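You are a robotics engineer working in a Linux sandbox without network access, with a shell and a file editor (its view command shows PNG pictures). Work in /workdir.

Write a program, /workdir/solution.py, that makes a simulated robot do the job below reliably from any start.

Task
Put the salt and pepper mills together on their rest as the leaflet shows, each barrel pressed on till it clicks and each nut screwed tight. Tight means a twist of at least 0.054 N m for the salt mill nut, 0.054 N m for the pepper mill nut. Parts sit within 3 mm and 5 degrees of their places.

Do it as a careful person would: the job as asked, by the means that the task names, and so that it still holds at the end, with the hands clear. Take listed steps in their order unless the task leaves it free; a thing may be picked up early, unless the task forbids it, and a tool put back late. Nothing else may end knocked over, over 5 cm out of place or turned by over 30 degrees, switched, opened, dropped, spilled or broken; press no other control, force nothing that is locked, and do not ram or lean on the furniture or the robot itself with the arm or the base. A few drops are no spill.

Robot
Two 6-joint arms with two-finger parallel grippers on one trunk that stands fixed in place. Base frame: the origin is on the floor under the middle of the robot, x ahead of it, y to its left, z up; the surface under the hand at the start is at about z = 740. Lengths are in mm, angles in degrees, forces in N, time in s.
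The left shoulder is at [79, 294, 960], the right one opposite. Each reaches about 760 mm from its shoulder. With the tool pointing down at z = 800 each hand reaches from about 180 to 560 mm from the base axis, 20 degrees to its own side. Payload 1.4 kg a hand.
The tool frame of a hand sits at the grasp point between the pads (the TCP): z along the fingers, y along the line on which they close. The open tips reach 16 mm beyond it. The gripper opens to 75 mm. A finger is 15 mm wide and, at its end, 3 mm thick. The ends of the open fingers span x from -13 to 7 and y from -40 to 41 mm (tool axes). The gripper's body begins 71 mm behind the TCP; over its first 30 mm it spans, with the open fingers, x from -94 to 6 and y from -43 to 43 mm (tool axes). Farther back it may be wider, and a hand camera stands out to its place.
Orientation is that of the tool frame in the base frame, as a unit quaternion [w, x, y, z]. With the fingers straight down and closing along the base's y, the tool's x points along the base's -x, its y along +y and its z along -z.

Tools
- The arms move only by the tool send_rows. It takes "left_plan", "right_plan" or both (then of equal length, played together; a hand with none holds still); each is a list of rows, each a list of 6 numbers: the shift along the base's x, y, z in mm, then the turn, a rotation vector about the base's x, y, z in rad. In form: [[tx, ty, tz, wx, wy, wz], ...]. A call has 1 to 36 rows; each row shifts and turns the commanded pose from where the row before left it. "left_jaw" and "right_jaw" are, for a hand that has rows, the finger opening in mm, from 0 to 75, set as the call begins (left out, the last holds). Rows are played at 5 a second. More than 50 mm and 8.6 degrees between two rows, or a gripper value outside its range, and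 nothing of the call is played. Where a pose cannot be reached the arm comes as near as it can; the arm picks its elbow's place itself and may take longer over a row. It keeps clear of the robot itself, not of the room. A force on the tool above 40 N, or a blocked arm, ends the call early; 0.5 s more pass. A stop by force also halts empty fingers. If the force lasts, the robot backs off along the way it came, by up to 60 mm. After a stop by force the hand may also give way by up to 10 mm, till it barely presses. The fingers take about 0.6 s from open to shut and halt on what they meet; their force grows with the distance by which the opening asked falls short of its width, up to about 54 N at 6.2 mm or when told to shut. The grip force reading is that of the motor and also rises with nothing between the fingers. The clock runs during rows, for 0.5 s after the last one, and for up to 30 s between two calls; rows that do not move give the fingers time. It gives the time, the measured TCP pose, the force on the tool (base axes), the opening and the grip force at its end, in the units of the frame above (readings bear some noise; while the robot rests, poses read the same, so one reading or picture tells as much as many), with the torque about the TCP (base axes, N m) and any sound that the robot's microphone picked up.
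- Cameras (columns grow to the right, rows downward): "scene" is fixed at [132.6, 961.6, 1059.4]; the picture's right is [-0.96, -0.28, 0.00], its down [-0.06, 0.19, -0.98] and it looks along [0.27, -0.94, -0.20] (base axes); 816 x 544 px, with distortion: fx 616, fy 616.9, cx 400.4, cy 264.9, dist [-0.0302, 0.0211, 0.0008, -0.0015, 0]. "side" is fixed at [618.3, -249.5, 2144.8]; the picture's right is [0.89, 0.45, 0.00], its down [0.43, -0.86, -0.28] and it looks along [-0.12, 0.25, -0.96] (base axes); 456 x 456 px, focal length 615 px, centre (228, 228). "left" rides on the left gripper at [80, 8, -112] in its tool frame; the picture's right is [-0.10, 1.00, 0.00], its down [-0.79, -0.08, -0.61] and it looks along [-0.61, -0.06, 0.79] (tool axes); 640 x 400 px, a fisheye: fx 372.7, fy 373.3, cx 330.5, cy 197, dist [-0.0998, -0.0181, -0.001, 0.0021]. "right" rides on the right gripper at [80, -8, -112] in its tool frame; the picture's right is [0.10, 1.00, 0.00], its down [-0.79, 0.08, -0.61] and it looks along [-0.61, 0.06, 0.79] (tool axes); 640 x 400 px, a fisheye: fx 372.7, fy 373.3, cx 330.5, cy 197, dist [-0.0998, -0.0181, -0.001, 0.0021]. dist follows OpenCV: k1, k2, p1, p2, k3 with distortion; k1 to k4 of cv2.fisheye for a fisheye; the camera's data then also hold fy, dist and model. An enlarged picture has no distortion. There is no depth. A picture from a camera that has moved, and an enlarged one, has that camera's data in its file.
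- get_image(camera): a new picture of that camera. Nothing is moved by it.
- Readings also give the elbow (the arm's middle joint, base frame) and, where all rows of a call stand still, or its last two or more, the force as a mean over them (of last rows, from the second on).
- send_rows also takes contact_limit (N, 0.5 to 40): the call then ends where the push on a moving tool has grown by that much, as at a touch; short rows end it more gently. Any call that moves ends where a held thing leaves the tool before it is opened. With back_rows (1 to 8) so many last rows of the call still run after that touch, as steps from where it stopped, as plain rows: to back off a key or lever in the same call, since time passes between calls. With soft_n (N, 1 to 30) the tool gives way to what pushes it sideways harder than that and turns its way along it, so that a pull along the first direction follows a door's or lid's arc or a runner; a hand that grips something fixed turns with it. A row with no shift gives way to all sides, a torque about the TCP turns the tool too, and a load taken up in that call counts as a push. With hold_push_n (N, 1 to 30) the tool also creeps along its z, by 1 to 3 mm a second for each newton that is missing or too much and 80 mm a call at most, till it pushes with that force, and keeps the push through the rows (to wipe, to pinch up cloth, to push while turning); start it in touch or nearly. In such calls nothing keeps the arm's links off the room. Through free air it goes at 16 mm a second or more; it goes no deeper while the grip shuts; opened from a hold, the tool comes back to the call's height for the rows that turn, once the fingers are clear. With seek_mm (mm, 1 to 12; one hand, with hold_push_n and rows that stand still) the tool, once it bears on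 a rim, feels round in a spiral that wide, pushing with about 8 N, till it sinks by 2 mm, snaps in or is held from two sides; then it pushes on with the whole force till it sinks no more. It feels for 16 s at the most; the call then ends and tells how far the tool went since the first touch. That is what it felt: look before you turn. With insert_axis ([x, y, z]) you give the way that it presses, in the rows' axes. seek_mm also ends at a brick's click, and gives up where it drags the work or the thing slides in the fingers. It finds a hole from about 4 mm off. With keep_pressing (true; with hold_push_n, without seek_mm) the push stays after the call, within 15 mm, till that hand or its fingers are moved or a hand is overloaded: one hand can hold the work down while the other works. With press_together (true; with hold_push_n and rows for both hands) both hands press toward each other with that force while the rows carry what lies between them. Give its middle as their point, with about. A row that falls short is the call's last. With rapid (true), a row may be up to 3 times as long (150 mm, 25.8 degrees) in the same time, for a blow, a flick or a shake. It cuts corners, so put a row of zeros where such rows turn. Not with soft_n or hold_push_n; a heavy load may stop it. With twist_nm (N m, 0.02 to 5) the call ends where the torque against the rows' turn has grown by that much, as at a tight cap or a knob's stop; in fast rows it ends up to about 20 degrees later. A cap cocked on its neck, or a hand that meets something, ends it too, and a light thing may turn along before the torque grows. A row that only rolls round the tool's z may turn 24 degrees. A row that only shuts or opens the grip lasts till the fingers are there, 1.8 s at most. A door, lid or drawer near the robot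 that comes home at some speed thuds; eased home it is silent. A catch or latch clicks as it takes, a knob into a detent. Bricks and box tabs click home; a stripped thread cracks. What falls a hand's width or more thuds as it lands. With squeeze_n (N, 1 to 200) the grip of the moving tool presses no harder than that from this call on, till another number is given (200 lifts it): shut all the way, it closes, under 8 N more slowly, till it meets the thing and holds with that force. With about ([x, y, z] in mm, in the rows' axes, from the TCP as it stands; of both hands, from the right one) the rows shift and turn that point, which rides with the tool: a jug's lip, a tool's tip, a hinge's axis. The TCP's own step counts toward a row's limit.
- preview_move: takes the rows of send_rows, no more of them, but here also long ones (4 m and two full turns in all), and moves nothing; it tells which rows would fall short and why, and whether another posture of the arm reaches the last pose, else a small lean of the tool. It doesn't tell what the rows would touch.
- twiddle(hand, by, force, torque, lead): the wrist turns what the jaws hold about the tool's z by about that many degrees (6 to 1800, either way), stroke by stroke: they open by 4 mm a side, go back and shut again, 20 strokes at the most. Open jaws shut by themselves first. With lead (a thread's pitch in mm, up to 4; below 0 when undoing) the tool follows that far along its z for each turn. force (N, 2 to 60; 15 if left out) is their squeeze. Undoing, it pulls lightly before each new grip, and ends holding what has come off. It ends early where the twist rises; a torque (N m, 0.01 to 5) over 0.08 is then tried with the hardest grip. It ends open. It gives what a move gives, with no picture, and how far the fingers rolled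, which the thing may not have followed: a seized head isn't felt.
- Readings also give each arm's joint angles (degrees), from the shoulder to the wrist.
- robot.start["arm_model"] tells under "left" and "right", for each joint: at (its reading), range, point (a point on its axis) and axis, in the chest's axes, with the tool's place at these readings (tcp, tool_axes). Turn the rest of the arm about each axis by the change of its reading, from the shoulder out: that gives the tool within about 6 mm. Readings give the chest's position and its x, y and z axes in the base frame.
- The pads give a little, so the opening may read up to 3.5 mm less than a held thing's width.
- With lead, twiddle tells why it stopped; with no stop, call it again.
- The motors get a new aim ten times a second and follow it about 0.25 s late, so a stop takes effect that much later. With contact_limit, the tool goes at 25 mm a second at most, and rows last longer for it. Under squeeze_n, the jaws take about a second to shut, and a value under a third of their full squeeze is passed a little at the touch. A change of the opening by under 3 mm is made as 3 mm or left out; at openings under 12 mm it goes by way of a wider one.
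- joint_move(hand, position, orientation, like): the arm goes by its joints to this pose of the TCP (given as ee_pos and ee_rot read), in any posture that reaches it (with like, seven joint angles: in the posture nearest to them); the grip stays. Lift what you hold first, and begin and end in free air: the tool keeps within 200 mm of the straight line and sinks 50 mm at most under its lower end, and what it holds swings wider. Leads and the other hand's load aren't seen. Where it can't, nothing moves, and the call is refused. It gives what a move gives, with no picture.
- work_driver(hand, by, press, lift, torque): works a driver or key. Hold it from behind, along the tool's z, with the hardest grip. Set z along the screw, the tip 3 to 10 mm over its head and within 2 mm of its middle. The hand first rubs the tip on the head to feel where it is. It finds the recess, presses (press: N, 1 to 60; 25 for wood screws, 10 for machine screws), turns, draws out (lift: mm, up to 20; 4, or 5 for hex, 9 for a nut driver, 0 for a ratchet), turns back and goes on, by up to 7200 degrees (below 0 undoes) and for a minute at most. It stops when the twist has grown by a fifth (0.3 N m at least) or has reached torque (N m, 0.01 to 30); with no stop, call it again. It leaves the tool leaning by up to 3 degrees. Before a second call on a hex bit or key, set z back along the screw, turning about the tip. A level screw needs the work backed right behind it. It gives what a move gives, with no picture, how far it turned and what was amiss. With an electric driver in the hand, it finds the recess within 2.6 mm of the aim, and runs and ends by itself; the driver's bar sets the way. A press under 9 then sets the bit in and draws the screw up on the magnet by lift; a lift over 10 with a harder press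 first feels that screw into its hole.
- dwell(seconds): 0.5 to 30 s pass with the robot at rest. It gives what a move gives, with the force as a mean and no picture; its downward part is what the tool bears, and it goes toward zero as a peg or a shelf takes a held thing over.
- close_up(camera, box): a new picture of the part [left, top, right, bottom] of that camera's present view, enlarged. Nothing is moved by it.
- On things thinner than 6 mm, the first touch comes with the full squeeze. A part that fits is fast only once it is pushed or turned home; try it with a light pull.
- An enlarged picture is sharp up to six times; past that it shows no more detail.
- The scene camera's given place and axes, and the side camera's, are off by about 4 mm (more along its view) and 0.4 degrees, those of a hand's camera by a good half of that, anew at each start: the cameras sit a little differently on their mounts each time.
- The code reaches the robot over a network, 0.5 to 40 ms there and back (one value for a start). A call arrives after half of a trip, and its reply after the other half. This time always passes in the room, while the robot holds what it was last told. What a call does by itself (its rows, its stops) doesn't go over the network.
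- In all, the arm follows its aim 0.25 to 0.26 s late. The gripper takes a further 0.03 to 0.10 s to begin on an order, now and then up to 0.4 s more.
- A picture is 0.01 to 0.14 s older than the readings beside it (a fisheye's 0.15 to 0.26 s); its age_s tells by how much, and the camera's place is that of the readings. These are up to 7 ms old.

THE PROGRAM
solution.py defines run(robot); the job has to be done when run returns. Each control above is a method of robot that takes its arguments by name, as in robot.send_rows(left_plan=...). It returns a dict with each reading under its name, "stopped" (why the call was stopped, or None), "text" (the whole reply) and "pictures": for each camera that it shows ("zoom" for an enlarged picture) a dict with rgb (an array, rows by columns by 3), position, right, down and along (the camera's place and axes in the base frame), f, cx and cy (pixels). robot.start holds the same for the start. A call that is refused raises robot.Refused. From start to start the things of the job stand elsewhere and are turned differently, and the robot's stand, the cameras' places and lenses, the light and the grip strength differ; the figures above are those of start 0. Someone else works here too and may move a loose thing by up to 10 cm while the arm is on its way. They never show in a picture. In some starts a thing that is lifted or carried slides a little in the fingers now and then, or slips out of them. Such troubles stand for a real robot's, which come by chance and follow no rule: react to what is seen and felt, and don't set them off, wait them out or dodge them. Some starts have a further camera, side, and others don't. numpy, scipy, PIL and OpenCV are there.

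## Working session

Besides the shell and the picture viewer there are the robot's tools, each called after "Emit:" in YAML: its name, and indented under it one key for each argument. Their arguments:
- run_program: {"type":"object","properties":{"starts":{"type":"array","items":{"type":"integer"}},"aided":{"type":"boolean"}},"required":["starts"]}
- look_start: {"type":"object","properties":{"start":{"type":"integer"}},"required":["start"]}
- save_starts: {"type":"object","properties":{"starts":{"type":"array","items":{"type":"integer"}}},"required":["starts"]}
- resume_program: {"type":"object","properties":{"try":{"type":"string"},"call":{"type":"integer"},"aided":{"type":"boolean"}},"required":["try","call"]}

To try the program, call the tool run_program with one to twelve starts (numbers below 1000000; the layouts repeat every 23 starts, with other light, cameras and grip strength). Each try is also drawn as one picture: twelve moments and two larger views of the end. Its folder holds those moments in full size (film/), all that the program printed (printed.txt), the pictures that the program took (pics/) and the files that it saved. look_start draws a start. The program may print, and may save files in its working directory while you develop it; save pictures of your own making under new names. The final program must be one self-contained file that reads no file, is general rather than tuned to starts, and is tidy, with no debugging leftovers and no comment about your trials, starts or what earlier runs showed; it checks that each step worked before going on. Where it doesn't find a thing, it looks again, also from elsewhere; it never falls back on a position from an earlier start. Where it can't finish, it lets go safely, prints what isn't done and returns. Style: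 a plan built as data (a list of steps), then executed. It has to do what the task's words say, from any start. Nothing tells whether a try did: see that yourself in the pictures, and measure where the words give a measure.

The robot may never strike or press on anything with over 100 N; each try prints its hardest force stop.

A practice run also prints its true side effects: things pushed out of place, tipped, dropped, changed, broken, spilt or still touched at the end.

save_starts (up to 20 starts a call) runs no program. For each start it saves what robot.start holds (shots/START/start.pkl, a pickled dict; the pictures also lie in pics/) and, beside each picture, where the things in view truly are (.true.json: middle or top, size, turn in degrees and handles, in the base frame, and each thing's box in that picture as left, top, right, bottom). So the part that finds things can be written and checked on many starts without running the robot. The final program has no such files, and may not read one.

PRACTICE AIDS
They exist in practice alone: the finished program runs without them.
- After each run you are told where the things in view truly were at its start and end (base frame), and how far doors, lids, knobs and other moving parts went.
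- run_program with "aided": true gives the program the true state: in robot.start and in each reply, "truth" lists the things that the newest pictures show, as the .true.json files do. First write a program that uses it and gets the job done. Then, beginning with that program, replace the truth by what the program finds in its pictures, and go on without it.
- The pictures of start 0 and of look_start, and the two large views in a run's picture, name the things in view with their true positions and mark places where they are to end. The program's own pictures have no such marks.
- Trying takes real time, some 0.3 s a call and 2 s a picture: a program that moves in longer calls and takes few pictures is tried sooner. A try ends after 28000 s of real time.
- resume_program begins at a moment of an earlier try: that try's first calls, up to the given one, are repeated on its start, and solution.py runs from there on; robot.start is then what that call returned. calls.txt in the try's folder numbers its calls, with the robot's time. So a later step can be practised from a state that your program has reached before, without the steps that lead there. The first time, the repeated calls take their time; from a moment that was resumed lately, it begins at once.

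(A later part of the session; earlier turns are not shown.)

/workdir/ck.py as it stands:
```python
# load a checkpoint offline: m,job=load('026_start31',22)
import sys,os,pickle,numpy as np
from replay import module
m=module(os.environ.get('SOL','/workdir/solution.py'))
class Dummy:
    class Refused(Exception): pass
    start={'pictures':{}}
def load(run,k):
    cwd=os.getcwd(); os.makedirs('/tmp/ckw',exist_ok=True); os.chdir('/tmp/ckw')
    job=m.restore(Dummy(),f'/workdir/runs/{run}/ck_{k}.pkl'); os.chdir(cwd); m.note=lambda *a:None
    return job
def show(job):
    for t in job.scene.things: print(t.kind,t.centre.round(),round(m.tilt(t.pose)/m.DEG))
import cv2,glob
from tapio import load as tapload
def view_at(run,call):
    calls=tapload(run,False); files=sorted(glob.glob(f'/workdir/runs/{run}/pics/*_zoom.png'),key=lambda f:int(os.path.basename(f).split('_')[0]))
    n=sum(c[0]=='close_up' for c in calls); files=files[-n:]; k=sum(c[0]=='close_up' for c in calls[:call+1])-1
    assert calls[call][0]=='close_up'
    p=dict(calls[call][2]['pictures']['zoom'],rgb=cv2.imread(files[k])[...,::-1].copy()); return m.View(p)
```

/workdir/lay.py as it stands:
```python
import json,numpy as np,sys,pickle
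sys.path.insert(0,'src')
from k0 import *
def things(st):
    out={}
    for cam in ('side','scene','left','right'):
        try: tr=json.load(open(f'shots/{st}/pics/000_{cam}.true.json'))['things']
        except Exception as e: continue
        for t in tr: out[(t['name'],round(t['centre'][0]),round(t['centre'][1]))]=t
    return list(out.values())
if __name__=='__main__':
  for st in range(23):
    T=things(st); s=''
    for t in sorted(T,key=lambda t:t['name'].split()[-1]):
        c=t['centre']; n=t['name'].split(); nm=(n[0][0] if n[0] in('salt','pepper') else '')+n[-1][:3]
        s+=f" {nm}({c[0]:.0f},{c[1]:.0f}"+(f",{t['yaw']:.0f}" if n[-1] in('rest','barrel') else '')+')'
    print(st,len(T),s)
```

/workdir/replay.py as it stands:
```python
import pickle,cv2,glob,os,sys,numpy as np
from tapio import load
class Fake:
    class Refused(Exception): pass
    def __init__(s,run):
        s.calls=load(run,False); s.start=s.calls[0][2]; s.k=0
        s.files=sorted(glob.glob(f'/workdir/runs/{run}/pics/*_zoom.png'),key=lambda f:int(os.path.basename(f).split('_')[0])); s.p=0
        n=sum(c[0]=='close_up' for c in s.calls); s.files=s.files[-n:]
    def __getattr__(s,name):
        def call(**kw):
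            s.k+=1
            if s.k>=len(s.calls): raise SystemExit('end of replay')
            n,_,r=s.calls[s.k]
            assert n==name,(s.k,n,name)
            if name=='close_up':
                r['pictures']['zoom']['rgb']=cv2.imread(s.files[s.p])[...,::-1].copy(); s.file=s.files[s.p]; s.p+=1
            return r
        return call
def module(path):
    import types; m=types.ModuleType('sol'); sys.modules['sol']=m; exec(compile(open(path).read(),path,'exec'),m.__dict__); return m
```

```bash
cd /workdir && sed -n 401,800p m/h_job.py
```

```text
            cost, T = self.planner.vantage(idle, point, 300, bearing, 40 * DEG, across=point - arm.camera.pose[:3, 3])
        note('watch', idle, cost, T, point, arm)
        if cost > 40:
            return []
        try:
            self.go(idle, T, 75)
        except NoPath:
            return []
        idle.hand.drift(1, 8)
        return [idle]

    def line_up(self, arm, watchers, mill, guide, turn, height):
        """Brings the held part over the guide, by pictures that show both."""
        part, below = arm.held, self.rest if guide == 'rest' else mill.parts[guide]
        for _ in range(3):
            around = carry(part.pose, box_corners((-28, -28, -42), (28, 28, min(55, part.shape.height))))
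            for thing, seen in zip((part, below), self.scene.look([arm, *watchers], part, below, frame=around)):
                if seen == GONE:
                    self.see(arm, thing)
            T = self.on_axis(mill, part, guide, turn, height) @ inverse(part.local)
            note('line_up', arm, T, part)
            miss = step_between(T @ part.local, part.pose)
            if np.linalg.norm(miss[:2]) < 2.5 and np.linalg.norm(miss[3:]) < 3 * DEG:
                return
            arm.glide(T, 4)
            arm.rebase(0.6)

    def insert(self, arm, mill, turn):
        part = arm.held
        entries, slides = PARTS[part.kind].entries, PARTS[part.kind].slides
        top = self.approach(part.kind)
        self.travel(arm, self.on_axis(mill, part, entries[0][1], turn, top + 6) @ inverse(part.local))
        if part.kind == 'foot':
            self.see(arm, self.rest)
        if part.kind in ('ring', 'barrel'):
            self.line_up(arm, [], mill, 'shaft', turn, top)
            arm.glide(self.on_axis(mill, part, 'foot', turn, entries[0][0] + 16) @ inverse(part.local), contact_limit=9)
            arm.rebase(0.6)
        watchers = self.watchers(arm, self.above_seat_held(mill, part))
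        arm.clicked = False
        for (entry, guide), (next_entry, next_guide) in itertools.pairwise([*entries, (None, None)]):
            height = max(self.above_seat_held(mill, part), entry + 9)
            self.line_up(arm, watchers, mill, guide, turn, min(top, height))

            def pose_at(height):
                return self.on_axis(mill, part, guide, turn, height)

            bottom = next_entry + 11 if next_guide else slides - 2.5 if part.kind == 'sleeve' else -1
            while self.lower(arm, pose_at, entry, bottom) and self.height(part, pose_at) > slides:
                on_loose_shaft = guide == 'shaft' and 'collar' not in mill.parts and self.height(part, pose_at) > entry - 5
                if on_loose_shaft or not self.wiggle(arm, pose_at, {'ring': 8 * DEG, 'head': 20 * DEG}.get(part.kind, 0)):
                    raise Trouble(f'the {part.kind} is held up {self.height(part, pose_at):.0f} mm above its seat')
        note('met', arm, self.height(part, pose_at))
        self.leave(arm, mill, self.height(part, pose_at))
        if self.scene.look([*watchers, arm], part) != [THERE]:
            self.see(arm, part)
        note('seated', self, mill, part)

    def leave(self, arm, mill, height):
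        """Leaves the held part in the mill, where it has come to this height above its seat. A nut is first started on its thread."""
        part, centre = arm.held, arm.held.pose[:3, 3]
        if part.kind == 'nut' and (height < 1.5 or np.hypot(*carry(inverse(mill.parts['head'].pose), centre[None])[0, :2]) > 4):
            raise Trouble('the nut has missed the shaft')
        mill.clicked |= part.kind == 'barrel' and arm.clicked
        self.seat(mill, part, max(height, 0) * (part.kind in ('barrel', 'nut')))
        arm.held = None
        if part.kind == 'nut':
            with suppress(Trouble):
                self.swing(arm, centre, arm.hand.pose, FIRST_STROKE, 3)
        self.let_go(arm)
        self.back_off(arm, 22)

    def seat(self, mill, part, height=0.0):
        """From now on the part is taken to be in the mill, at this height above its seat."""
        seat = PARTS[part.kind].seat
        base = next((mill.parts[kind] for kind in ('head', 'foot') if kind in mill.parts and PARTS[kind].seat < seat), self.rest)
        local = (mill.recess if base is self.rest else shift(z=-PARTS[base.kind].seat)) @ shift(z=seat + height)
        local = local @ spin(2, heading(inverse(base.pose @ local) @ part.pose))
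        play = 0.6 if base is self.rest else 0.3
        lean = 0.7 if part.kind in ('shaft', 'collar', 'head') else 4 if part.kind == 'barrel' and not mill.clicked else 2
        sway = (part.kind in ('collar', 'head')) * turned(inverse(local), spread(0, 0, 0, 0.5, 0.5, 0))
        part.reset(base, local, spread(play, play, 0.5 + bool(height), 0.4, 0.4, 0) + sway)
        part.doubt = spread(play + 0.3, play + 0.3, 2 if part.kind == 'shaft' else 4, lean, lean, 0) + 2 * sway
        mill.parts[part.kind] = part

    def unseat(self, part):
        for mill in self.mills.values():
            if mill.parts.get(part.kind) is part:
                del mill.parts[part.kind]

    def above_seat_held(self, mill, part):
        return part.pose[2, 3] - self.seat_pose(mill, part.kind)[2, 3]

    def above_seat(self, mill, kind):
        """How far the part was last seen above its seat; infinite if it is not on the mill's axis."""
        if kind not in mill.parts:
            return np.inf
        T = inverse(self.seat_pose(mill, kind)) @ mill.parts[kind].pose
        return T[2, 3] if np.hypot(*T[:2, 3]) < 4.5 and tilt(T) < (12 if kind == 'barrel' else 4.5) * DEG else np.inf

    def is_fitted(self, mill, kind):
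        """Whether the part was seen in its place, or the next one has gone on over it."""
        mill, kinds = self.mills[mill], list(PARTS)
        covered = kind in mill.parts and any(later in mill.parts for later in kinds[kinds.index(kind) + 1:])
        return covered or self.above_seat(mill, kind) < PARTS[kind].sits

    def fit_part(self, mill, kind):
        """Does one leg of a part's way: to the mill, or to a stop where it is taken anew."""
        mill = self.mills[mill]
        part, goal = self.choose_part(mill, kind), self.goal(mill, kind)
        self.empty_hands(but=part)
        arm = next((arm for arm in self.arms if arm.held), None)
        if arm is None:
            origin = goal._replace(pose=part.keyed_pose) if kind in mill.parts else origin_of(part)
            arm, grasp = self.planner.plan(part, origin, goal)
            if arm is None:
                return self.clear_way(part, origin, goal)
            if not self.come_down_on(arm, part, grasp) or self.is_fitted(mill.name, kind) or not self.grip(arm, part):
                return
        self.lift(arm)
        if not self.sees(arm, part):
            return self.put_aside(arm)
        place, T = self.planner.choose_place(arm, goal)
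        if place is goal:
            self.insert(arm, mill, heading(T))
        else:
            self.set_down(arm, T)

    def clear_way(self, part, origin, goal):
        """Puts aside a loose part that keeps the hands from this one."""
        built = [thing for mill in self.mills.values() for thing in mill.parts.values()]
        loose = [thing for thing in self.scene.things if thing.kind in PARTS and thing not in [part, *built]]
        for thing in self.planner.blockers(part, origin, goal, loose):
            arm, grasp = self.planner.plan(thing, origin_of(thing))
            if arm:
                if self.come_down_on(arm, thing, grasp) and self.grip(arm, thing):
                    self.put_aside(arm)
                return
        raise Trouble(f'no way is found to bring the {part.kind} to its place')

    def press_barrel(self, mill):
        """Grips the barrel by its top, sets it upright and pushes it down till it clicks.

        One that clicks in askew is pressed once more; one that will not click is set onto its catches anew.
        """
        mill = self.mills[mill]
        barrel, had_clicked = mill.parts['barrel'], mill.clicked
        self.empty_hands()

        def upright():
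            height = 9 if mill.presses % 3 == 2 and not had_clicked else self.above_seat(mill, 'barrel')
            return self.on_axis(mill, barrel, 'foot', heading(barrel.pose), height)

        arm, grasp = self.planner.presser(barrel, upright(), self.standing(mill))
        if not self.come_down_on(arm, barrel, grasp) or not self.is_fitted(mill.name, 'barrel'):
            return
        arm.shut(200)
        if not arm.has(barrel):
            raise Trouble('the top of the barrel is not between the fingers')
        arm.clicked = False
        try:
            self.press(arm, upright() @ inverse(barrel.pose) @ arm.hand.pose)
        finally:
            mill.presses, mill.clicked, mill.latched = mill.presses + 1, had_clicked or arm.clicked, had_clicked
            self.seat(mill, barrel, 0 if mill.clicked else np.clip(self.above_seat(mill, 'barrel'), 0, 8))
        self.let_go(arm)
        self.back_off(arm, HOVER)
        self.see(arm, barrel)
        mill.clicked = self.above_seat(mill, 'barrel') < (3.5 if mill.clicked else 1.5)
        mill.latched = mill.clicked and (had_clicked or tilt(barrel.pose) < 1.1 * DEG)
        note('seated', self, mill, barrel)

    @staticmethod
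    def press(arm, T):
        """Pushes down from the pose, harder and harder till just after a click, and steers against straying sideways."""
        arm.glide(T, 3)
        steer = np.zeros(3)
        for push in range(2, 31, 2):
            clicked = arm.clicked
            arm.play([arm.joints(shift(*steer) @ T, push, np.zeros(3))])
            miss, lag = arm.miss(T), np.linalg.norm((arm.sent - arm.hand.pose)[:3, 3])
            note('press', push, miss, tw(step_between(T, arm.hand.pose))[3:], arm.wrench, 'lag', lag.round(), steer[:2])
            astray = np.hypot(*miss[:2])
            if clicked or astray > 7.5 or miss[2] < -16 or lag > 112:
                return
            steer[:2] -= unit(miss[:2]) * max(astray - 1.5, 0)

    @staticmethod
    def swing(arm, centre, T, angle, push):
        """Swings the hand from the pose T clockwise round the upright line through the centre, pushing down."""
        with suppress(Slip):
            arm.move([arm.joints(P, push) for P in swung(centre, np.linspace(0, -angle, 16)) @ T], 44, 1)

    def stroke(self, arm, nut, on_nut, angle, squeeze):
        """Comes down on the nut, turns it and goes back to over it; gives the twist at the end of the turn in N mm."""
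        centre = nut.pose[:3, 3]
        T = shift(*centre) @ on_nut
        arm.glide(T, 8)
        arm.settle(T)
        arm.shut(squeeze)
        if not arm.has(nut):
            raise Trouble('the nut is not between the fingers')
        self.swing(arm, centre, T, angle, 1.5)
        loaded, done = arm.wrench[5], heading(arm.hand.pose @ inverse(T))
        arm.open(NUT_JAW)
        twist = loaded - max(arm.wrench[5], 0)
        note('turned', f'sq {squeeze} by {-done / DEG:.0f} Mz {loaded:.0f} {arm.wrench[5]:.0f}', arm.miss(swung(centre, done) @ T), truth(centre, 4)[-260:] if STATE.get('truth') else '')
        arm.move([arm.joints(P) for P in shift(z=OVER_NUT) @ swung(centre, np.linspace(done, 0, 8)) @ T], 44)
        arm.rebase(0.5)
        return twist

    def run_down_nut(self, mill):
        """Screws the nut down onto the head while the other hand watches the gap close."""
        mill = self.mills[mill]
        head, nut = mill.parts['head'], mill.parts['nut']
        self.clear_hands()
        watcher, view, arm, T, angle = self.planner.two_hands(self.planner.side_views, nut, nut, self.standing(mill), 150 * DEG)
        on_nut = shift(*-nut.pose[:3, 3]) @ T
        self.go(watcher, view, 75)
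        self.see(watcher, head)
        self.go(arm, shift(z=OVER_NUT) @ T, NUT_JAW)
        self.see(arm, nut)
        least, in_vain = np.inf, 0.0
        while True:
            mill.parts['foot'].loosen(spread(0.4, 0.4, 0, 0, 0, 0))
            nut.loosen(spread(0.1, 0.1, 0.7, 0.1, 0.1, 0))
            if self.scene.look([watcher, arm], head, nut, doubt=0)[1] == GONE:
                self.see(arm, nut)
            gap = (inverse(head.pose) @ nut.pose)[2, 3] - head.shape.height
            note('gap', round(gap, 2))
            if gap < least - 0.3:
                least, in_vain = gap, 0.0
            if gap < 0.3 or in_vain > 400 * DEG:
                break
            self.stroke(arm, nut, on_nut, angle, 10)
            in_vain += angle
        if gap > 1.5:
            raise Trouble('the nut does not go down')
        mill.snug = True

    def reach_round(self, arm, head, T):
        """Puts the open fingers round the head from the side."""
        on_head = shift(*-head.pose[:3, 3]) @ T
        self.travel(arm, T @ shift(z=-BACK_OFF), 75)
        for back in (22, 0):
            self.see(arm, head)
            T = shift(*head.pose[:3, 3]) @ on_head @ shift(z=-back)
            arm.glide(T, 6)
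            arm.rebase()
        arm.settle(T, tolerance=0.8)

    def tighten_nut(self, mill):
        """One hand holds the head. The other turns the nut till it slips in the fingers, twice, at well over the twist asked for."""
        mill = self.mills[mill]
        head, nut = mill.parts['head'], mill.parts['nut']
        self.clear_hands()
        holder, hold, arm, T, angle = self.planner.two_hands(self.planner.side_grips, head, nut, self.standing(mill), 60 * DEG)
        on_nut = shift(*-nut.pose[:3, 3]) @ T
        self.reach_round(holder, head, hold)
        holder.shut(32)
        if not holder.has(head):
            raise Trouble('the head is not between the fingers')
        mill.parts['foot'].loosen(spread(0.4, 0.4, 0.1, 0.5, 0.5, 0))
        self.go(arm, shift(z=OVER_NUT) @ shift(*nut.pose[:3, 3]) @ on_nut, NUT_JAW)
        self.see(arm, nut)
        squeeze, twists = 24, []
        while not mill.tight and len(twists) < 20:
            twists.append(self.stroke(arm, nut, on_nut, angle, squeeze))
            mill.tight = len(twists) > 1 and min(twists[-2:]) > SURE_TWIST
            if twists[-1] <= SURE_TWIST:
                squeeze = min(squeeze + (9 if twists[-1] > TIGHT else 2), 54)
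            self.scene.look([arm], nut, doubt=0)
        self.park(arm)
        holder.open(75)
        holder.glide(holder.hand.pose @ shift(z=-BACK_OFF))
        mill.parts['foot'].loosen(spread(0.4, 0.4, 0.1, 0.5, 0.5, 0))
        self.see(holder, head)
        note('seated', self, mill, nut)

    def look_over(self):
        """A last look, which shows that both mills still stand as they were built."""
        for mill in self.mills.values():
            arm = self.visit(mill.parts['head'].centre, 260)
            for kind in ('head', 'nut'):
                self.see(arm, mill.parts[kind])
        self.looked_over = True

    # -- troubles

    def unload(self):
        """Takes the push off the hands and sees what they still hold. A loose part is lifted clear, anything else is let go."""
        for arm in self.arms:
            if not arm.parked:
                arm.relax(2)
                if arm.held and not arm.has(arm.held):
                    self.lose(arm.held)
                    arm.held = None
                if arm.held:
                    self.lift(arm)
                elif not arm.jaw:
                    self.let_go(arm)

    def recover(self, afresh):
        """Unloads the hands and finds again what was lost. afresh asks that what is held be put aside, so that it is taken anew."""
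        self.unload()
        if afresh or self.scene.lost:
            self.empty_hands()
        while self.scene.lost:
            self.seek(self.scene.lost[0])

    def clear_hands(self):
        self.empty_hands()
        lower = min(self.arms, key=lambda arm: arm.hand.pose[2, 3] + 1000 * arm.parked)
        if not lower.parked:
            self.travel(lower, parking(lower.side))
            lower.parked = True

    def withdraw(self):
        self.unload()
        self.clear_hands()

    def undone(self, plan):
        return [step for step in plan if not step.check(self, *step.arguments)]

    def work(self, plan):
        """Works at the first step that is not done, till all are; if one cannot be done, gives the reason."""
        tries, troubles, troubled, reason = Counter(), Counter(), False, None
        while self.undone(plan):
            step = self.undone(plan)[0]
            note('step', self, step, tries[step])
            if not tries[step]:
                reason, self.planner.shunned = 'it did not come out right', []
            tries[step] += 1
            if tries[step] > ATTEMPTS:
                return reason
            try:
                if troubled:
                    self.recover(afresh=troubles[step] % 3 == 2 and 'shaft' not in step.arguments)
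                    troubled = False
                    step = self.undone(plan)[0]
                step.action(self, *step.arguments)
            except Hopeless as end:
                return str(end)
            except self.troubles as trouble:
                note('TROUBLE', trouble)
                self.planner.shun_latest()
                reason, troubled = str(trouble), True
                troubles[step] += 1


Step = namedtuple('Step', 'words action check arguments')
FINISHES = {'barrel': [('press home', Job.press_barrel, lambda job, mill: job.mills[mill].latched)],
            'nut': [('screw down', Job.run_down_nut, lambda job, mill: job.mills[mill].snug),
                    ('tighten', Job.tighten_nut, lambda job, mill: job.mills[mill].tight)]}
PLAN = [Step('find the rest', Job.find_rest, Job.has_rest, ()),
        Step('calibrate the arms', Job.calibrate, lambda job: job.calibrated, ()),
        Step('find the parts', Job.find_parts, lambda job: not job.scene.sorting, ())]
for kind, mill in itertools.product(PARTS, ('salt', 'pepper')):
    PLAN.append(Step(f"fit the {mill} mill's {kind}", Job.fit_part, Job.is_fitted, (mill, kind)))
    for verb, action, check in FINISHES.get(kind, []):
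        PLAN.append(Step(f"{verb} the {mill} mill's {kind}", action, check, (mill,)))
PLAN.append(Step('look the mills over', Job.look_over, lambda job: job.looked_over, ()))
PLAN.append(Step('take the hands away', Job.withdraw, lambda job: all(arm.parked and not arm.held for arm in job.arms), ()))


def run(robot):
    job = Job(robot)
    reason = job.work(PLAN)
    if not reason:
        print('Both mills are put together.')
        return
    undone = job.undone(PLAN[:-1])
    job.scene.lost.clear()
    job.work(PLAN[-1:])
    print(f'Stopped because {reason}. Not done:', '; '.join(step.words for step in undone + job.undone(PLAN[-1:])))
```

```bash
cd /workdir && cat dev.py | head -220; cat ed.py; cat t_lost.py; cat x5.py
```

```text
# ---- development harness (never part of the final program)
import pickle, time, sys, io, os, traceback
np.set_printoptions(precision=1,suppress=True,linewidth=220)
T0=time.time(); LOG=None; STATE=dict(view=None,n=0,im=None,tap=None)
def log(*a):
    global LOG
    if LOG is None: LOG=open('log.txt','w')
    t=STATE['tap']; print(f"[{t.n if t else 0}]",*a,file=LOG,flush=True)
class Tap:
    def __init__(s,robot,n=0):
        s.robot=robot; s.start=robot.start; s.Refused=robot.Refused; s.f=open('tap.pkl','wb'); s.n=n; s.t={}; STATE['tap']=s; s.clock=0
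        s.put('start',{},robot.start)
    def put(s,name,kw,r):
        r=dict(r); r['pictures']={k:dict(v,rgb=None) for k,v in r.get('pictures',{}).items()}
        pickle.dump((name,kw,r),s.f); s.f.flush()
    def __getattr__(s,name):
        def call(**kw):
            t=time.time(); r=getattr(s.robot,name)(**kw); s.n+=1; a=s.t.setdefault(name,[0,0]); a[0]+=1; a[1]+=round(time.time()-t,1)
            s.put(name,kw,r); s.clock=r.get('clock',s.clock)
            if r.get('truth'): STATE['truth']=r['truth']
            extra=[l for l in r['text'].split('\n') if re.search('sound|click|thud|crack|leant|reach|slid|left the|heard',l)]
            if r['stopped'] or (extra and name!='preview_move'): log('!!',name,r['stopped'],' | '.join(extra)[:300])
            return r
        return call
def canvas(view):
    if STATE['view'] is not view:
        STATE['view']=view; STATE['n']+=1; STATE['im']=(255*(view.rgb[...,::-1]/255.)**.7).astype(np.uint8).copy(); STATE['row']=0
    return STATE['im']
def draw(view,T,points,col,text=None):
    im=canvas(view)
    for u in view.project(carry(T,points)): im[max(0,min(639,int(u[1]+.5))):int(u[1]+2.5),max(0,int(u[0]+.5)):int(u[0]+2.5)]=col
    if text: STATE['row']+=1; cv2.putText(im,text,(4,640-20*STATE['row']+10),0,.65,(0,255,255),2)
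    os.makedirs('v',exist_ok=True); cv2.imwrite(f"v/{STATE['n']:03d}.jpg",im,[cv2.IMWRITE_JPEG_QUALITY,85])
def tw(x): return np.r_[x[:3],np.degrees(x[3:])]
def truth(near,radius=45):
    t=STATE.get('truth') or []
    if isinstance(t,dict): t=t.get('things',[])
    return ' '.join(f"{x['name'].split()[-1]}({x['centre'][0]},{x['centre'][1]},{x['centre'][2]} y{x['yaw']} t{x['tilt']})" for x in t if 'centre' in x and np.hypot(*(np.array(x['centre'][:2])-near[:2]))<radius)
def note(tag,*a):
    if tag=='TROUBLE': STATE['troubles']=STATE.get('troubles',0)+1
    if tag=='observe':
        arm,view,thing,F,moved=a; d=step_between(thing.pose,arm.camera.pose@F.pose)
        draw(view,F.pose,F.points,(0,255,0) if F.support>.3 else (0,0,255),f'{thing.kind} {F.support:.2f}')
        log(f"v{STATE['n']} {arm.side[0]} see {thing.kind} {F.support:.2f} s{F.surprise:.0f} n{len(F.points)} d{tw(d)[:5]}",'MOVED' if moved else '')
    elif tag=='key':
        view,thing,T,votes=a; draw(view,T,thing.shape.key_edges(inverse(T)[:3,3],thing.key).points,(255,0,255))
        v=np.roll(votes,-votes.argmax()); log(f"    key {thing.key/DEG:.1f} now {votes.argmax()*.5:.1f} peak {votes.max():.0f} next {v[16:-16].max():.0f} world {heading(thing.keyed_pose)/DEG:.1f}")
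    elif tag=='inspect':
        hint,best,close=a; canvas(close); draw(close,np.eye(4),np.zeros((0,3)),0,f'hint {hint.kind} {hint.support:.2f}')
        log(f"v{STATE['n']} inspect {hint.kind} {hint.support:.2f} at {hint.pose[:2,3]} ->",[(b.kind,round(float(b.support),2),round(float(b.evidence),1)) for b in best[:3]])
    elif tag=='things':
        for t in sorted(a[0].scene.things,key=lambda t:t.kind): log('THING',t.kind,t.centre,f'key {heading(t.keyed_pose)/DEG:.0f} sup',np.round(t.supports,2).tolist(),f'tone {t.tone:.2f}',np.round(t.tones,2).tolist())
        for arm in a[0].arms: log(arm.side,*(arm.hand.errors/Hand.UNITS)[:2],arm.camera.local[:3,3])
        cv2.imwrite('busy.png',cv2.resize(np.clip(a[0].scene.busy.reshape(66,-1)*2500,0,255).astype(np.uint8)[::-1,::-1],None,fx=5,fy=5,interpolation=0))
    elif tag=='plan':
        part,arm,g,c1,c=a; log(f'PLAN {part.kind} at {part.centre} {arm.side} pitch {PITCHES[tuple(g)]/DEG:.0f} bearing {BEARINGS[tuple(g)]/DEG:.0f} pick {c1:.1f} total {c:.1f}')
    elif tag=='grip':
        arm,part=a; log('grip',part.kind,arm.opening,'force',arm.wrench[:3],'pads on part',carry(inverse(part.pose)@arm.hand.pose,GRIP_POINT[None])[0])
    elif tag=='lower':
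        arm,h,T,push=a; log(f'  lower {h:.1f} p{push:.0f} miss',arm.miss(T,arm.held.local[:3,3]),'F',arm.wrench[:3])
    elif tag=='line_up':
        arm,T,part=a; log('line_up miss',arm.miss(T,part.local[:3,3]),'turn',tw(step_between(T,arm.hand.pose))[3:])
    elif tag=='wiggle': log('  wiggle',f'{a[1]:.1f} -> {a[2]:.1f}',a[0].wrench[:3])
    elif tag=='stroke': c=a[0]; log(f'STROKE hold {c[0].side} pitch {np.degrees(np.arccos(-c[1][2,2])):.0f} turn pitch {np.degrees(np.arccos(-c[3][2,2])):.0f} angle {c[4]/DEG:.0f} merit {a[1]:.0f}')
    elif tag=='watch':
        idle,cost,T,point,arm=a; s1=point-(T@idle.camera.local)[:3,3]; s2=point-arm.camera.pose[:3,3]
        log(f'WATCH cost {cost:.1f} dist {np.linalg.norm(s1):.0f} from vertical {np.degrees(np.arccos(-unit(s1)[2])):.0f} own {np.degrees(np.arccos(-unit(s2)[2])):.0f} apart {np.degrees(np.arccos(unit(s1)@unit(s2))):.0f}')
    elif tag=='step':
        job,step,tries=a; k=PLAN.index(step)
        if not tries: checkpoint(job,k)
        if not tries or STATE.get('k')!=k: log('=====',k,step.words,f'clock {STATE["tap"].clock:.0f} real {time.time()-T0:.0f} cpu {time.process_time():.0f}')
        STATE['k']=k
        if time.time()-T0>STATE.get('limit',1e9): raise Hopeless('time is up')
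    elif tag=='met': log('met',a[1])
    elif tag=='seated':
        job,mill,part=a; log('SEATED',mill.name,part.kind,tw(to_twist(inverse(job.seat_pose(mill,part.kind))@part.pose))[:3],f'tilt {tilt(part.pose)/DEG:.1f}','TRUE',truth(part.centre))
    else: log(tag,*a)
class Pk(pickle.Pickler):
    def persistent_id(s,o):
        if isinstance(o,Tap): return ('tap',)
        if o is STATE['tap'].Refused: return ('refused',)
        if o is Trouble: return ('cls','Trouble')
        if isinstance(o,type) and globals().get(o.__name__) is o and o.__name__ in ('Job','Mill','Scene','Belief','Thing','Frame','Hand','Arm','Planner','Place'): return ('cls',o.__name__)
        if isinstance(o,(Hull,Lathe)): return ('shape',[k for k,v in SHAPES.items() if v is o][0])
class Un(pickle.Unpickler):
    def persistent_load(s,p): return STATE['tap'].Refused if p[0]=='refused' else STATE['tap'] if p[0]=='tap' else globals()[p[1]] if p[0]=='cls' else SHAPES[p[1]]
def checkpoint(job,name):
    for arm in job.arms: arm.reply=dict(arm.reply,pictures={})
    with open(f'ck_{name}.pkl','wb') as f: pickle.dump(STATE['tap'].n,f); Pk(f).dump(job)
def restore(robot,path):
    f=open(path,'rb'); n=pickle.load(f); Tap(robot,n); job=Un(f).load()
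    return job
def sub(f,a,b,n=1):
    f='/workdir/'+f; s=open(f).read(); assert s.count(a)==n,(f,a,s.count(a)); open(f,'w').write(s.replace(a,b))
def cut(f,a,b,new):
    "replace from the start of a up to the start of b"
    f='/workdir/'+f; s=open(f).read(); assert s.count(a)==1,(f,a,s.count(a)); i=s.index(a); j=s.index(b,i+1) if b else len(s); open(f,'w').write(s[:i]+new+s[j:])
from ck import *
import cv2,time
def stage(job,run,call):
    calls=tapload(run,False)
    for k in range(call,0,-1):
        if calls[k][0]!='close_up':
            for a in job.arms: a.read(calls[k][2])
            break
    return job.arms[calls[call][1]['camera']=='left'],view_at(run,call)
if __name__=='__main__':
  for run,ks,P in (('026_start30',(871,912,921,926),(316,23,750)),('026_start28',(983,985,988,998,1038,1048),(461,80,770))):
    job=load(run,19); sc=job.scene; nut=job.choose_part(job.mills['salt'],'nut'); sc.lose(nut)
    for k in ks:
        arm,v=stage(job,run,k)
        for t in sc.things:
            if t.kind in('rest','holder'): sc.observe(arm,v,t,0.6)
        p=tapload(run,False)[k][2]['pictures']['zoom']; 
        d=m.detect; res=[]
        def det(*a):
            r=d(*a); res.append((round(m.tilt(a[4])/m.DEG),[(i,round(float(s),2)) for i,(s,T) in enumerate(r) if np.hypot(*(T[:2,3]-P[:2]))<22])); return r
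        m.detect=det
        rest=[('nut',R) for R in m.SHAPES['nut'].restings]
        for near in (None,np.array(P,float)):
            res.clear(); S=sc.sightings(arm,v,rest,near)
            print(run[-2:],k,'near' if near is not None else 'wide',[r for r in res if r[1]],[(round(m.tilt(s.pose)/m.DEG),round(float(s.support),2)) for s in S if np.hypot(*(s.pose[:2,3]-P[:2]))<22])
        m.detect=d
def run(robot):
    STATE['limit']=LAST
    if RESUME: job=restore(robot,f'/workdir/runs/{RESUME[0]}/ck_{RESUME[1]}.pkl')
    else: job=Job(Tap(robot))
    try:
        reason=job.work(PLAN)
        log('END',reason); print('FAIL' if reason else 'DONE',STATE['k'],reason)
        if reason: STATE['limit']=1e9; job.scene.lost.clear(); job.work(PLAN[-1:])
    except Exception as e:
        log(traceback.format_exc()[-1200:]); print('CRASH',STATE['k'],repr(e))
    print(f'real {time.time()-T0:.0f}',STATE['tap'].n,'calls; troubles',STATE.get('troubles',0))
```

```bash
cd /workdir && cat runs/027_start*/log.txt | grep -a "] grip " | sed 's/.*grip //' | python3 -c "
import sys,re,numpy as np
G={'foot':(17.5,6),'shaft':(72,72),'ring':(20.5,2),'sleeve':(15,7),'barrel':(46,46),'collar':(20,-1.5),'head':(14,12),'nut':(12,8)}
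R={}
for l in sys.stdin:
    k=l.split()[0]; p=np.array(re.findall(r'pads on part \[(.*)\]',l)[0].split(),float)
    dz=min((p[2]-g for g in G[k]),key=abs); R.setdefault(k,[]).append((np.hypot(*p[:2]),dz))
for k,v in R.items():
    v=np.array(v); d=np.hypot(*v.T); print(k,len(v),'lat',np.percentile(v[:,0],[50,90,100]).round(1),'dz',np.percentile(v[:,1],[0,10,50,90,100]).round(1),'>4',(d>4).sum(),'>5',(d>5).sum())
"; cat ck.py; cat t_hand.py; cat mock.py | head -80
```

```text
foot 24 lat [1.  1.7 2.5] dz [-4.4 -2.6 -1.2  0.7  1.9] >4 1 >5 0
shaft 24 lat [1.  2.  4.4] dz [-4.4 -3.4 -0.7  3.3  7.2] >4 4 >5 2
ring 26 lat [1.  2.2 3.5] dz [-5.9 -2.8 -1.4 -0.   2.2] >4 2 >5 1
sleeve 22 lat [1.  2.  2.2] dz [-3.5 -2.9 -0.7  1.4  6.2] >4 1 >5 1
barrel 32 lat [ 1.6  4.3 21.2] dz [-3.3 -1.3 -0.2  1.1  2.2] >4 4 >5 3
collar 21 lat [1.3 2.3 4.4] dz [-3.8 -2.3 -0.9  0.9  5.2] >4 1 >5 1
head 20 lat [0.9 1.6 3.1] dz [-2.  -0.8 -0.1  1.   7.8] >4 1 >5 1
nut 22 lat [1.2 2.4 3.8] dz [-1.3 -1.1  0.5  3.2 14.9] >4 2 >5 2
# load a checkpoint offline: m,job=load('026_start31',22)
import sys,os,pickle,numpy as np
from replay import module
m=module(os.environ.get('SOL','/workdir/solution.py'))
class Dummy:
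    class Refused(Exception): pass
    start={'pictures':{}}
def load(run,k):
    cwd=os.getcwd(); os.makedirs('/tmp/ckw',exist_ok=True); os.chdir('/tmp/ckw')
    job=m.restore(Dummy(),f'/workdir/runs/{run}/ck_{k}.pkl'); os.chdir(cwd); m.note=lambda *a:None
    return job
def show(job):
    for t in job.scene.things: print(t.kind,t.centre.round(),round(m.tilt(t.pose)/m.DEG))
import cv2,glob
from tapio import load as tapload
def view_at(run,call):
    calls=tapload(run,False); files=sorted(glob.glob(f'/workdir/runs/{run}/pics/*_zoom.png'),key=lambda f:int(os.path.basename(f).split('_')[0]))
    n=sum(c[0]=='close_up' for c in calls); files=files[-n:]; k=sum(c[0]=='close_up' for c in calls[:call+1])-1
    assert calls[call][0]=='close_up'
    p=dict(calls[call][2]['pictures']['zoom'],rgb=cv2.imread(files[k])[...,::-1].copy()); return m.View(p)
from ck import *
import itertools
out=pickle.load(open('runs/029_start61/hand.pkl','rb'))
from scipy.spatial import ConvexHull
for k,(rgb,f,c,T,op) in enumerate(out):
    im=(255*(rgb[...,::-1]/255.)**.45).astype(np.uint8).copy()
    def pr(P): X=m.carry(T,P); return X[:,:2]/X[:,2:]*f+c
    for hull in m.FINGER_HULLS:
        for s in (1,-1):
            u=pr((hull.corners+[0,op/2,0])*[1,s,1]); cv2.polylines(im,[u[ConvexHull(u).vertices].round().astype(np.int32)],True,(0,255,0) if s>0 else (0,255,255),1)
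    for hull in m.BODY_HULLS:
        u=pr(hull.corners); cv2.polylines(im,[u[ConvexHull(u).vertices].round().astype(np.int32)],True,(255,0,255),1)
    u=pr(np.array([[-84,-54,-58.],[-84,54,-58]]))
    for p in u: cv2.circle(im,tuple(p.round().astype(int)),4,(0,0,255),-1)
    cv2.imwrite(f'/tmp/h{k}.png',im)
print(len(out))
# kinematic dry run of the plan on the true layouts: no pictures, no contacts
import sys,os,pickle,time,numpy as np
from replay import module
from lay import things
m=module(os.environ.get('SOL','/workdir/solution.py'))
from scipy.spatial.transform import Rotation
class Mock:
    class Refused(Exception): pass
    def __init__(s,st):
        s.start=pickle.load(open(f'/workdir/shots/{st}/start.pkl','rb')); s.r=dict(s.start,stopped=None,text='heard: snap',pictures={}); s.rows=0; s.calls=0
        s.T={side:m.forward(side,m.joint_readings(side,s.start)) for side in m.SIDES}; s.width=20
    def send_rows(s,**kw):
        s.calls+=1
        for side in m.SIDES:
            if f'{side}_plan' not in kw: continue
            k=3 if kw.get('rapid') else 1
            for row in kw[f'{side}_plan']:
                s.rows+=1
                if np.linalg.norm(row[:3])>50*k or np.linalg.norm(row[3:])>.15*k: raise s.Refused(str(row))
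                s.T[side]=m.pose(s.T[side][:3,3]+row[:3],Rotation.from_rotvec(row[3:]).as_matrix()@s.T[side][:3,:3])
            T=s.T[side]; q,room=m.joints_for(side,T)
            s.r=dict(s.r); s.r[f'{side}_joint angles']=np.insert(np.degrees(q),2,0); s.r[f'{side}_ee_pos']=T[:3,3]; s.r[f'{side}_ee_rot']=np.roll(Rotation.from_matrix(T[:3,:3]).as_quat(),1)
            if f'{side}_jaw' in kw: s.r[f'{side}_opening']=kw[f'{side}_jaw'] or (51 if getattr(s,'wide',0)==side and kw['squeeze_n']==32 else s.width)
            if f'{side}_jaw' in kw: s.r[f'{side}_moment']=[0,0,0.2*(kw[f'{side}_jaw']==0)]
        return s.r
def setup(st,quiet=True):
    robot=Mock(st); job=m.Job(robot); sc=job.scene; T=things(st); rng=np.random.default_rng(st)
    sc.look=lambda arm,*t,**k:[m.THERE]*len(t)
    for t in T:
        kind=t['name'].split()[-1]
        if kind not in m.SHAPES: continue
        c=t['centre']; P=m.shift(c[0],c[1],740)@m.spin(2,np.radians(t['yaw']))@m.SHAPES[kind].restings[kind=='barrel']
        if kind=='shaft': P=m.shift(c[0],c[1],753)
        x=sc.add(kind,None,P,m.lying(m.SHAPES[kind],P,1,1),m.lying(m.SHAPES[kind],P,8,6)); x.tones=[(float('salt' in t['name']),1)]
    a,b=[x.pose[:3,3] for x in sc.of_kind('shaft')]
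    h=sc.add('holder',None,m.shift(*((a+b)/2-[0,0,13]))@m.spin(2,np.arctan2(*(a-b)[1::-1])),m.spread(1,1,1,1,1,1),m.spread(1,1,1,1,1,1))
    for x in sc.of_kind('shaft'): x.hang_on(h)
    for kind in m.PARTS:
        while len(sc.of_kind(kind))<2:
            p=np.r_[rng.uniform(300,650),rng.uniform(-350,350),740]
            if np.linalg.norm(m.skins(sc.things)[:,:2]-p[:2],axis=1).min()>50:
                x=sc.add(kind,None,m.shift(*p)@m.SHAPES[kind].restings[kind=='barrel'],m.spread(1,1,1,1,1,1),m.spread(1,1,1,1,1,1)); x.tones=[(0.5,1)]
    sc.busy[:]=0; job.planner.take_stock(); sc.sorting=False
    g=m.Job.grip
    def grip(arm,part): robot.width=m.PARTS[part.kind].width-1; return g(job,arm,part)
    job.grip=grip; job.leave=lambda arm,mill,h:m.Job.leave(job,arm,mill,4.5 if arm.held.kind=='nut' else h)
    return robot,job
if __name__=='__main__':
    for st in map(int,sys.argv[1].split(',')):
        robot,job=setup(st); out=[]; t0=time.time()
        def note(tag,*a):
            if tag=='plan': out.append(f'{a[0].kind[:3]}:{a[1].side[0]}{m.PITCHES[tuple(a[2])]/m.DEG:.0f}/{a[4]:.0f}')
            if tag=='place' and not a[1]: out.append('STOP')
            if tag=='stroke': c=a[0]; out.append(f'[hold {c[0].side[0]}{np.degrees(np.arccos(-c[1][2,2])):.0f} turn {np.degrees(np.arccos(-c[3][2,2])):.0f} {c[4]/m.DEG:.0f} m{a[1]:.0f}]')
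            if tag=='watch':
                idle,cost,T,point,arm=a; s1=point-(T@idle.camera.local)[:3,3]; s2=point-arm.camera.pose[:3,3]; out.append(f'w{cost:.0f},{np.degrees(np.arccos(m.unit(s1)@m.unit(s2))):.0f}')
            if tag=='step' and 'press' in a[1].words: robot.width=50
            if tag=='step' and ('screw' in a[1].words or 'tighten' in a[1].words): robot.width=19
            if tag=='stroke' and a[0][4]<1.1 and not m.STATE.get('x'): robot.wide=a[0][0].side
            if tag=='turned':
                for mill in job.mills.values():
                    if 'nut' in mill.parts and not mill.snug: mill.parts['nut'].local[2,3]-=1
            if tag=='seated': robot.wide=None
            if tag=='TROUBLE':
                out.append(f'<<{a[0]}>>')
                if len(sys.argv)>2: import traceback; traceback.print_exc()
        m.note=note; m.experiment=lambda *a:None
        r=job.work(m.PLAN[3:])
        if r: out.append('FAIL '+r)
        print(st,f'{time.time()-t0:.0f}s {robot.calls}c',' '.join(out),flush=True)
```

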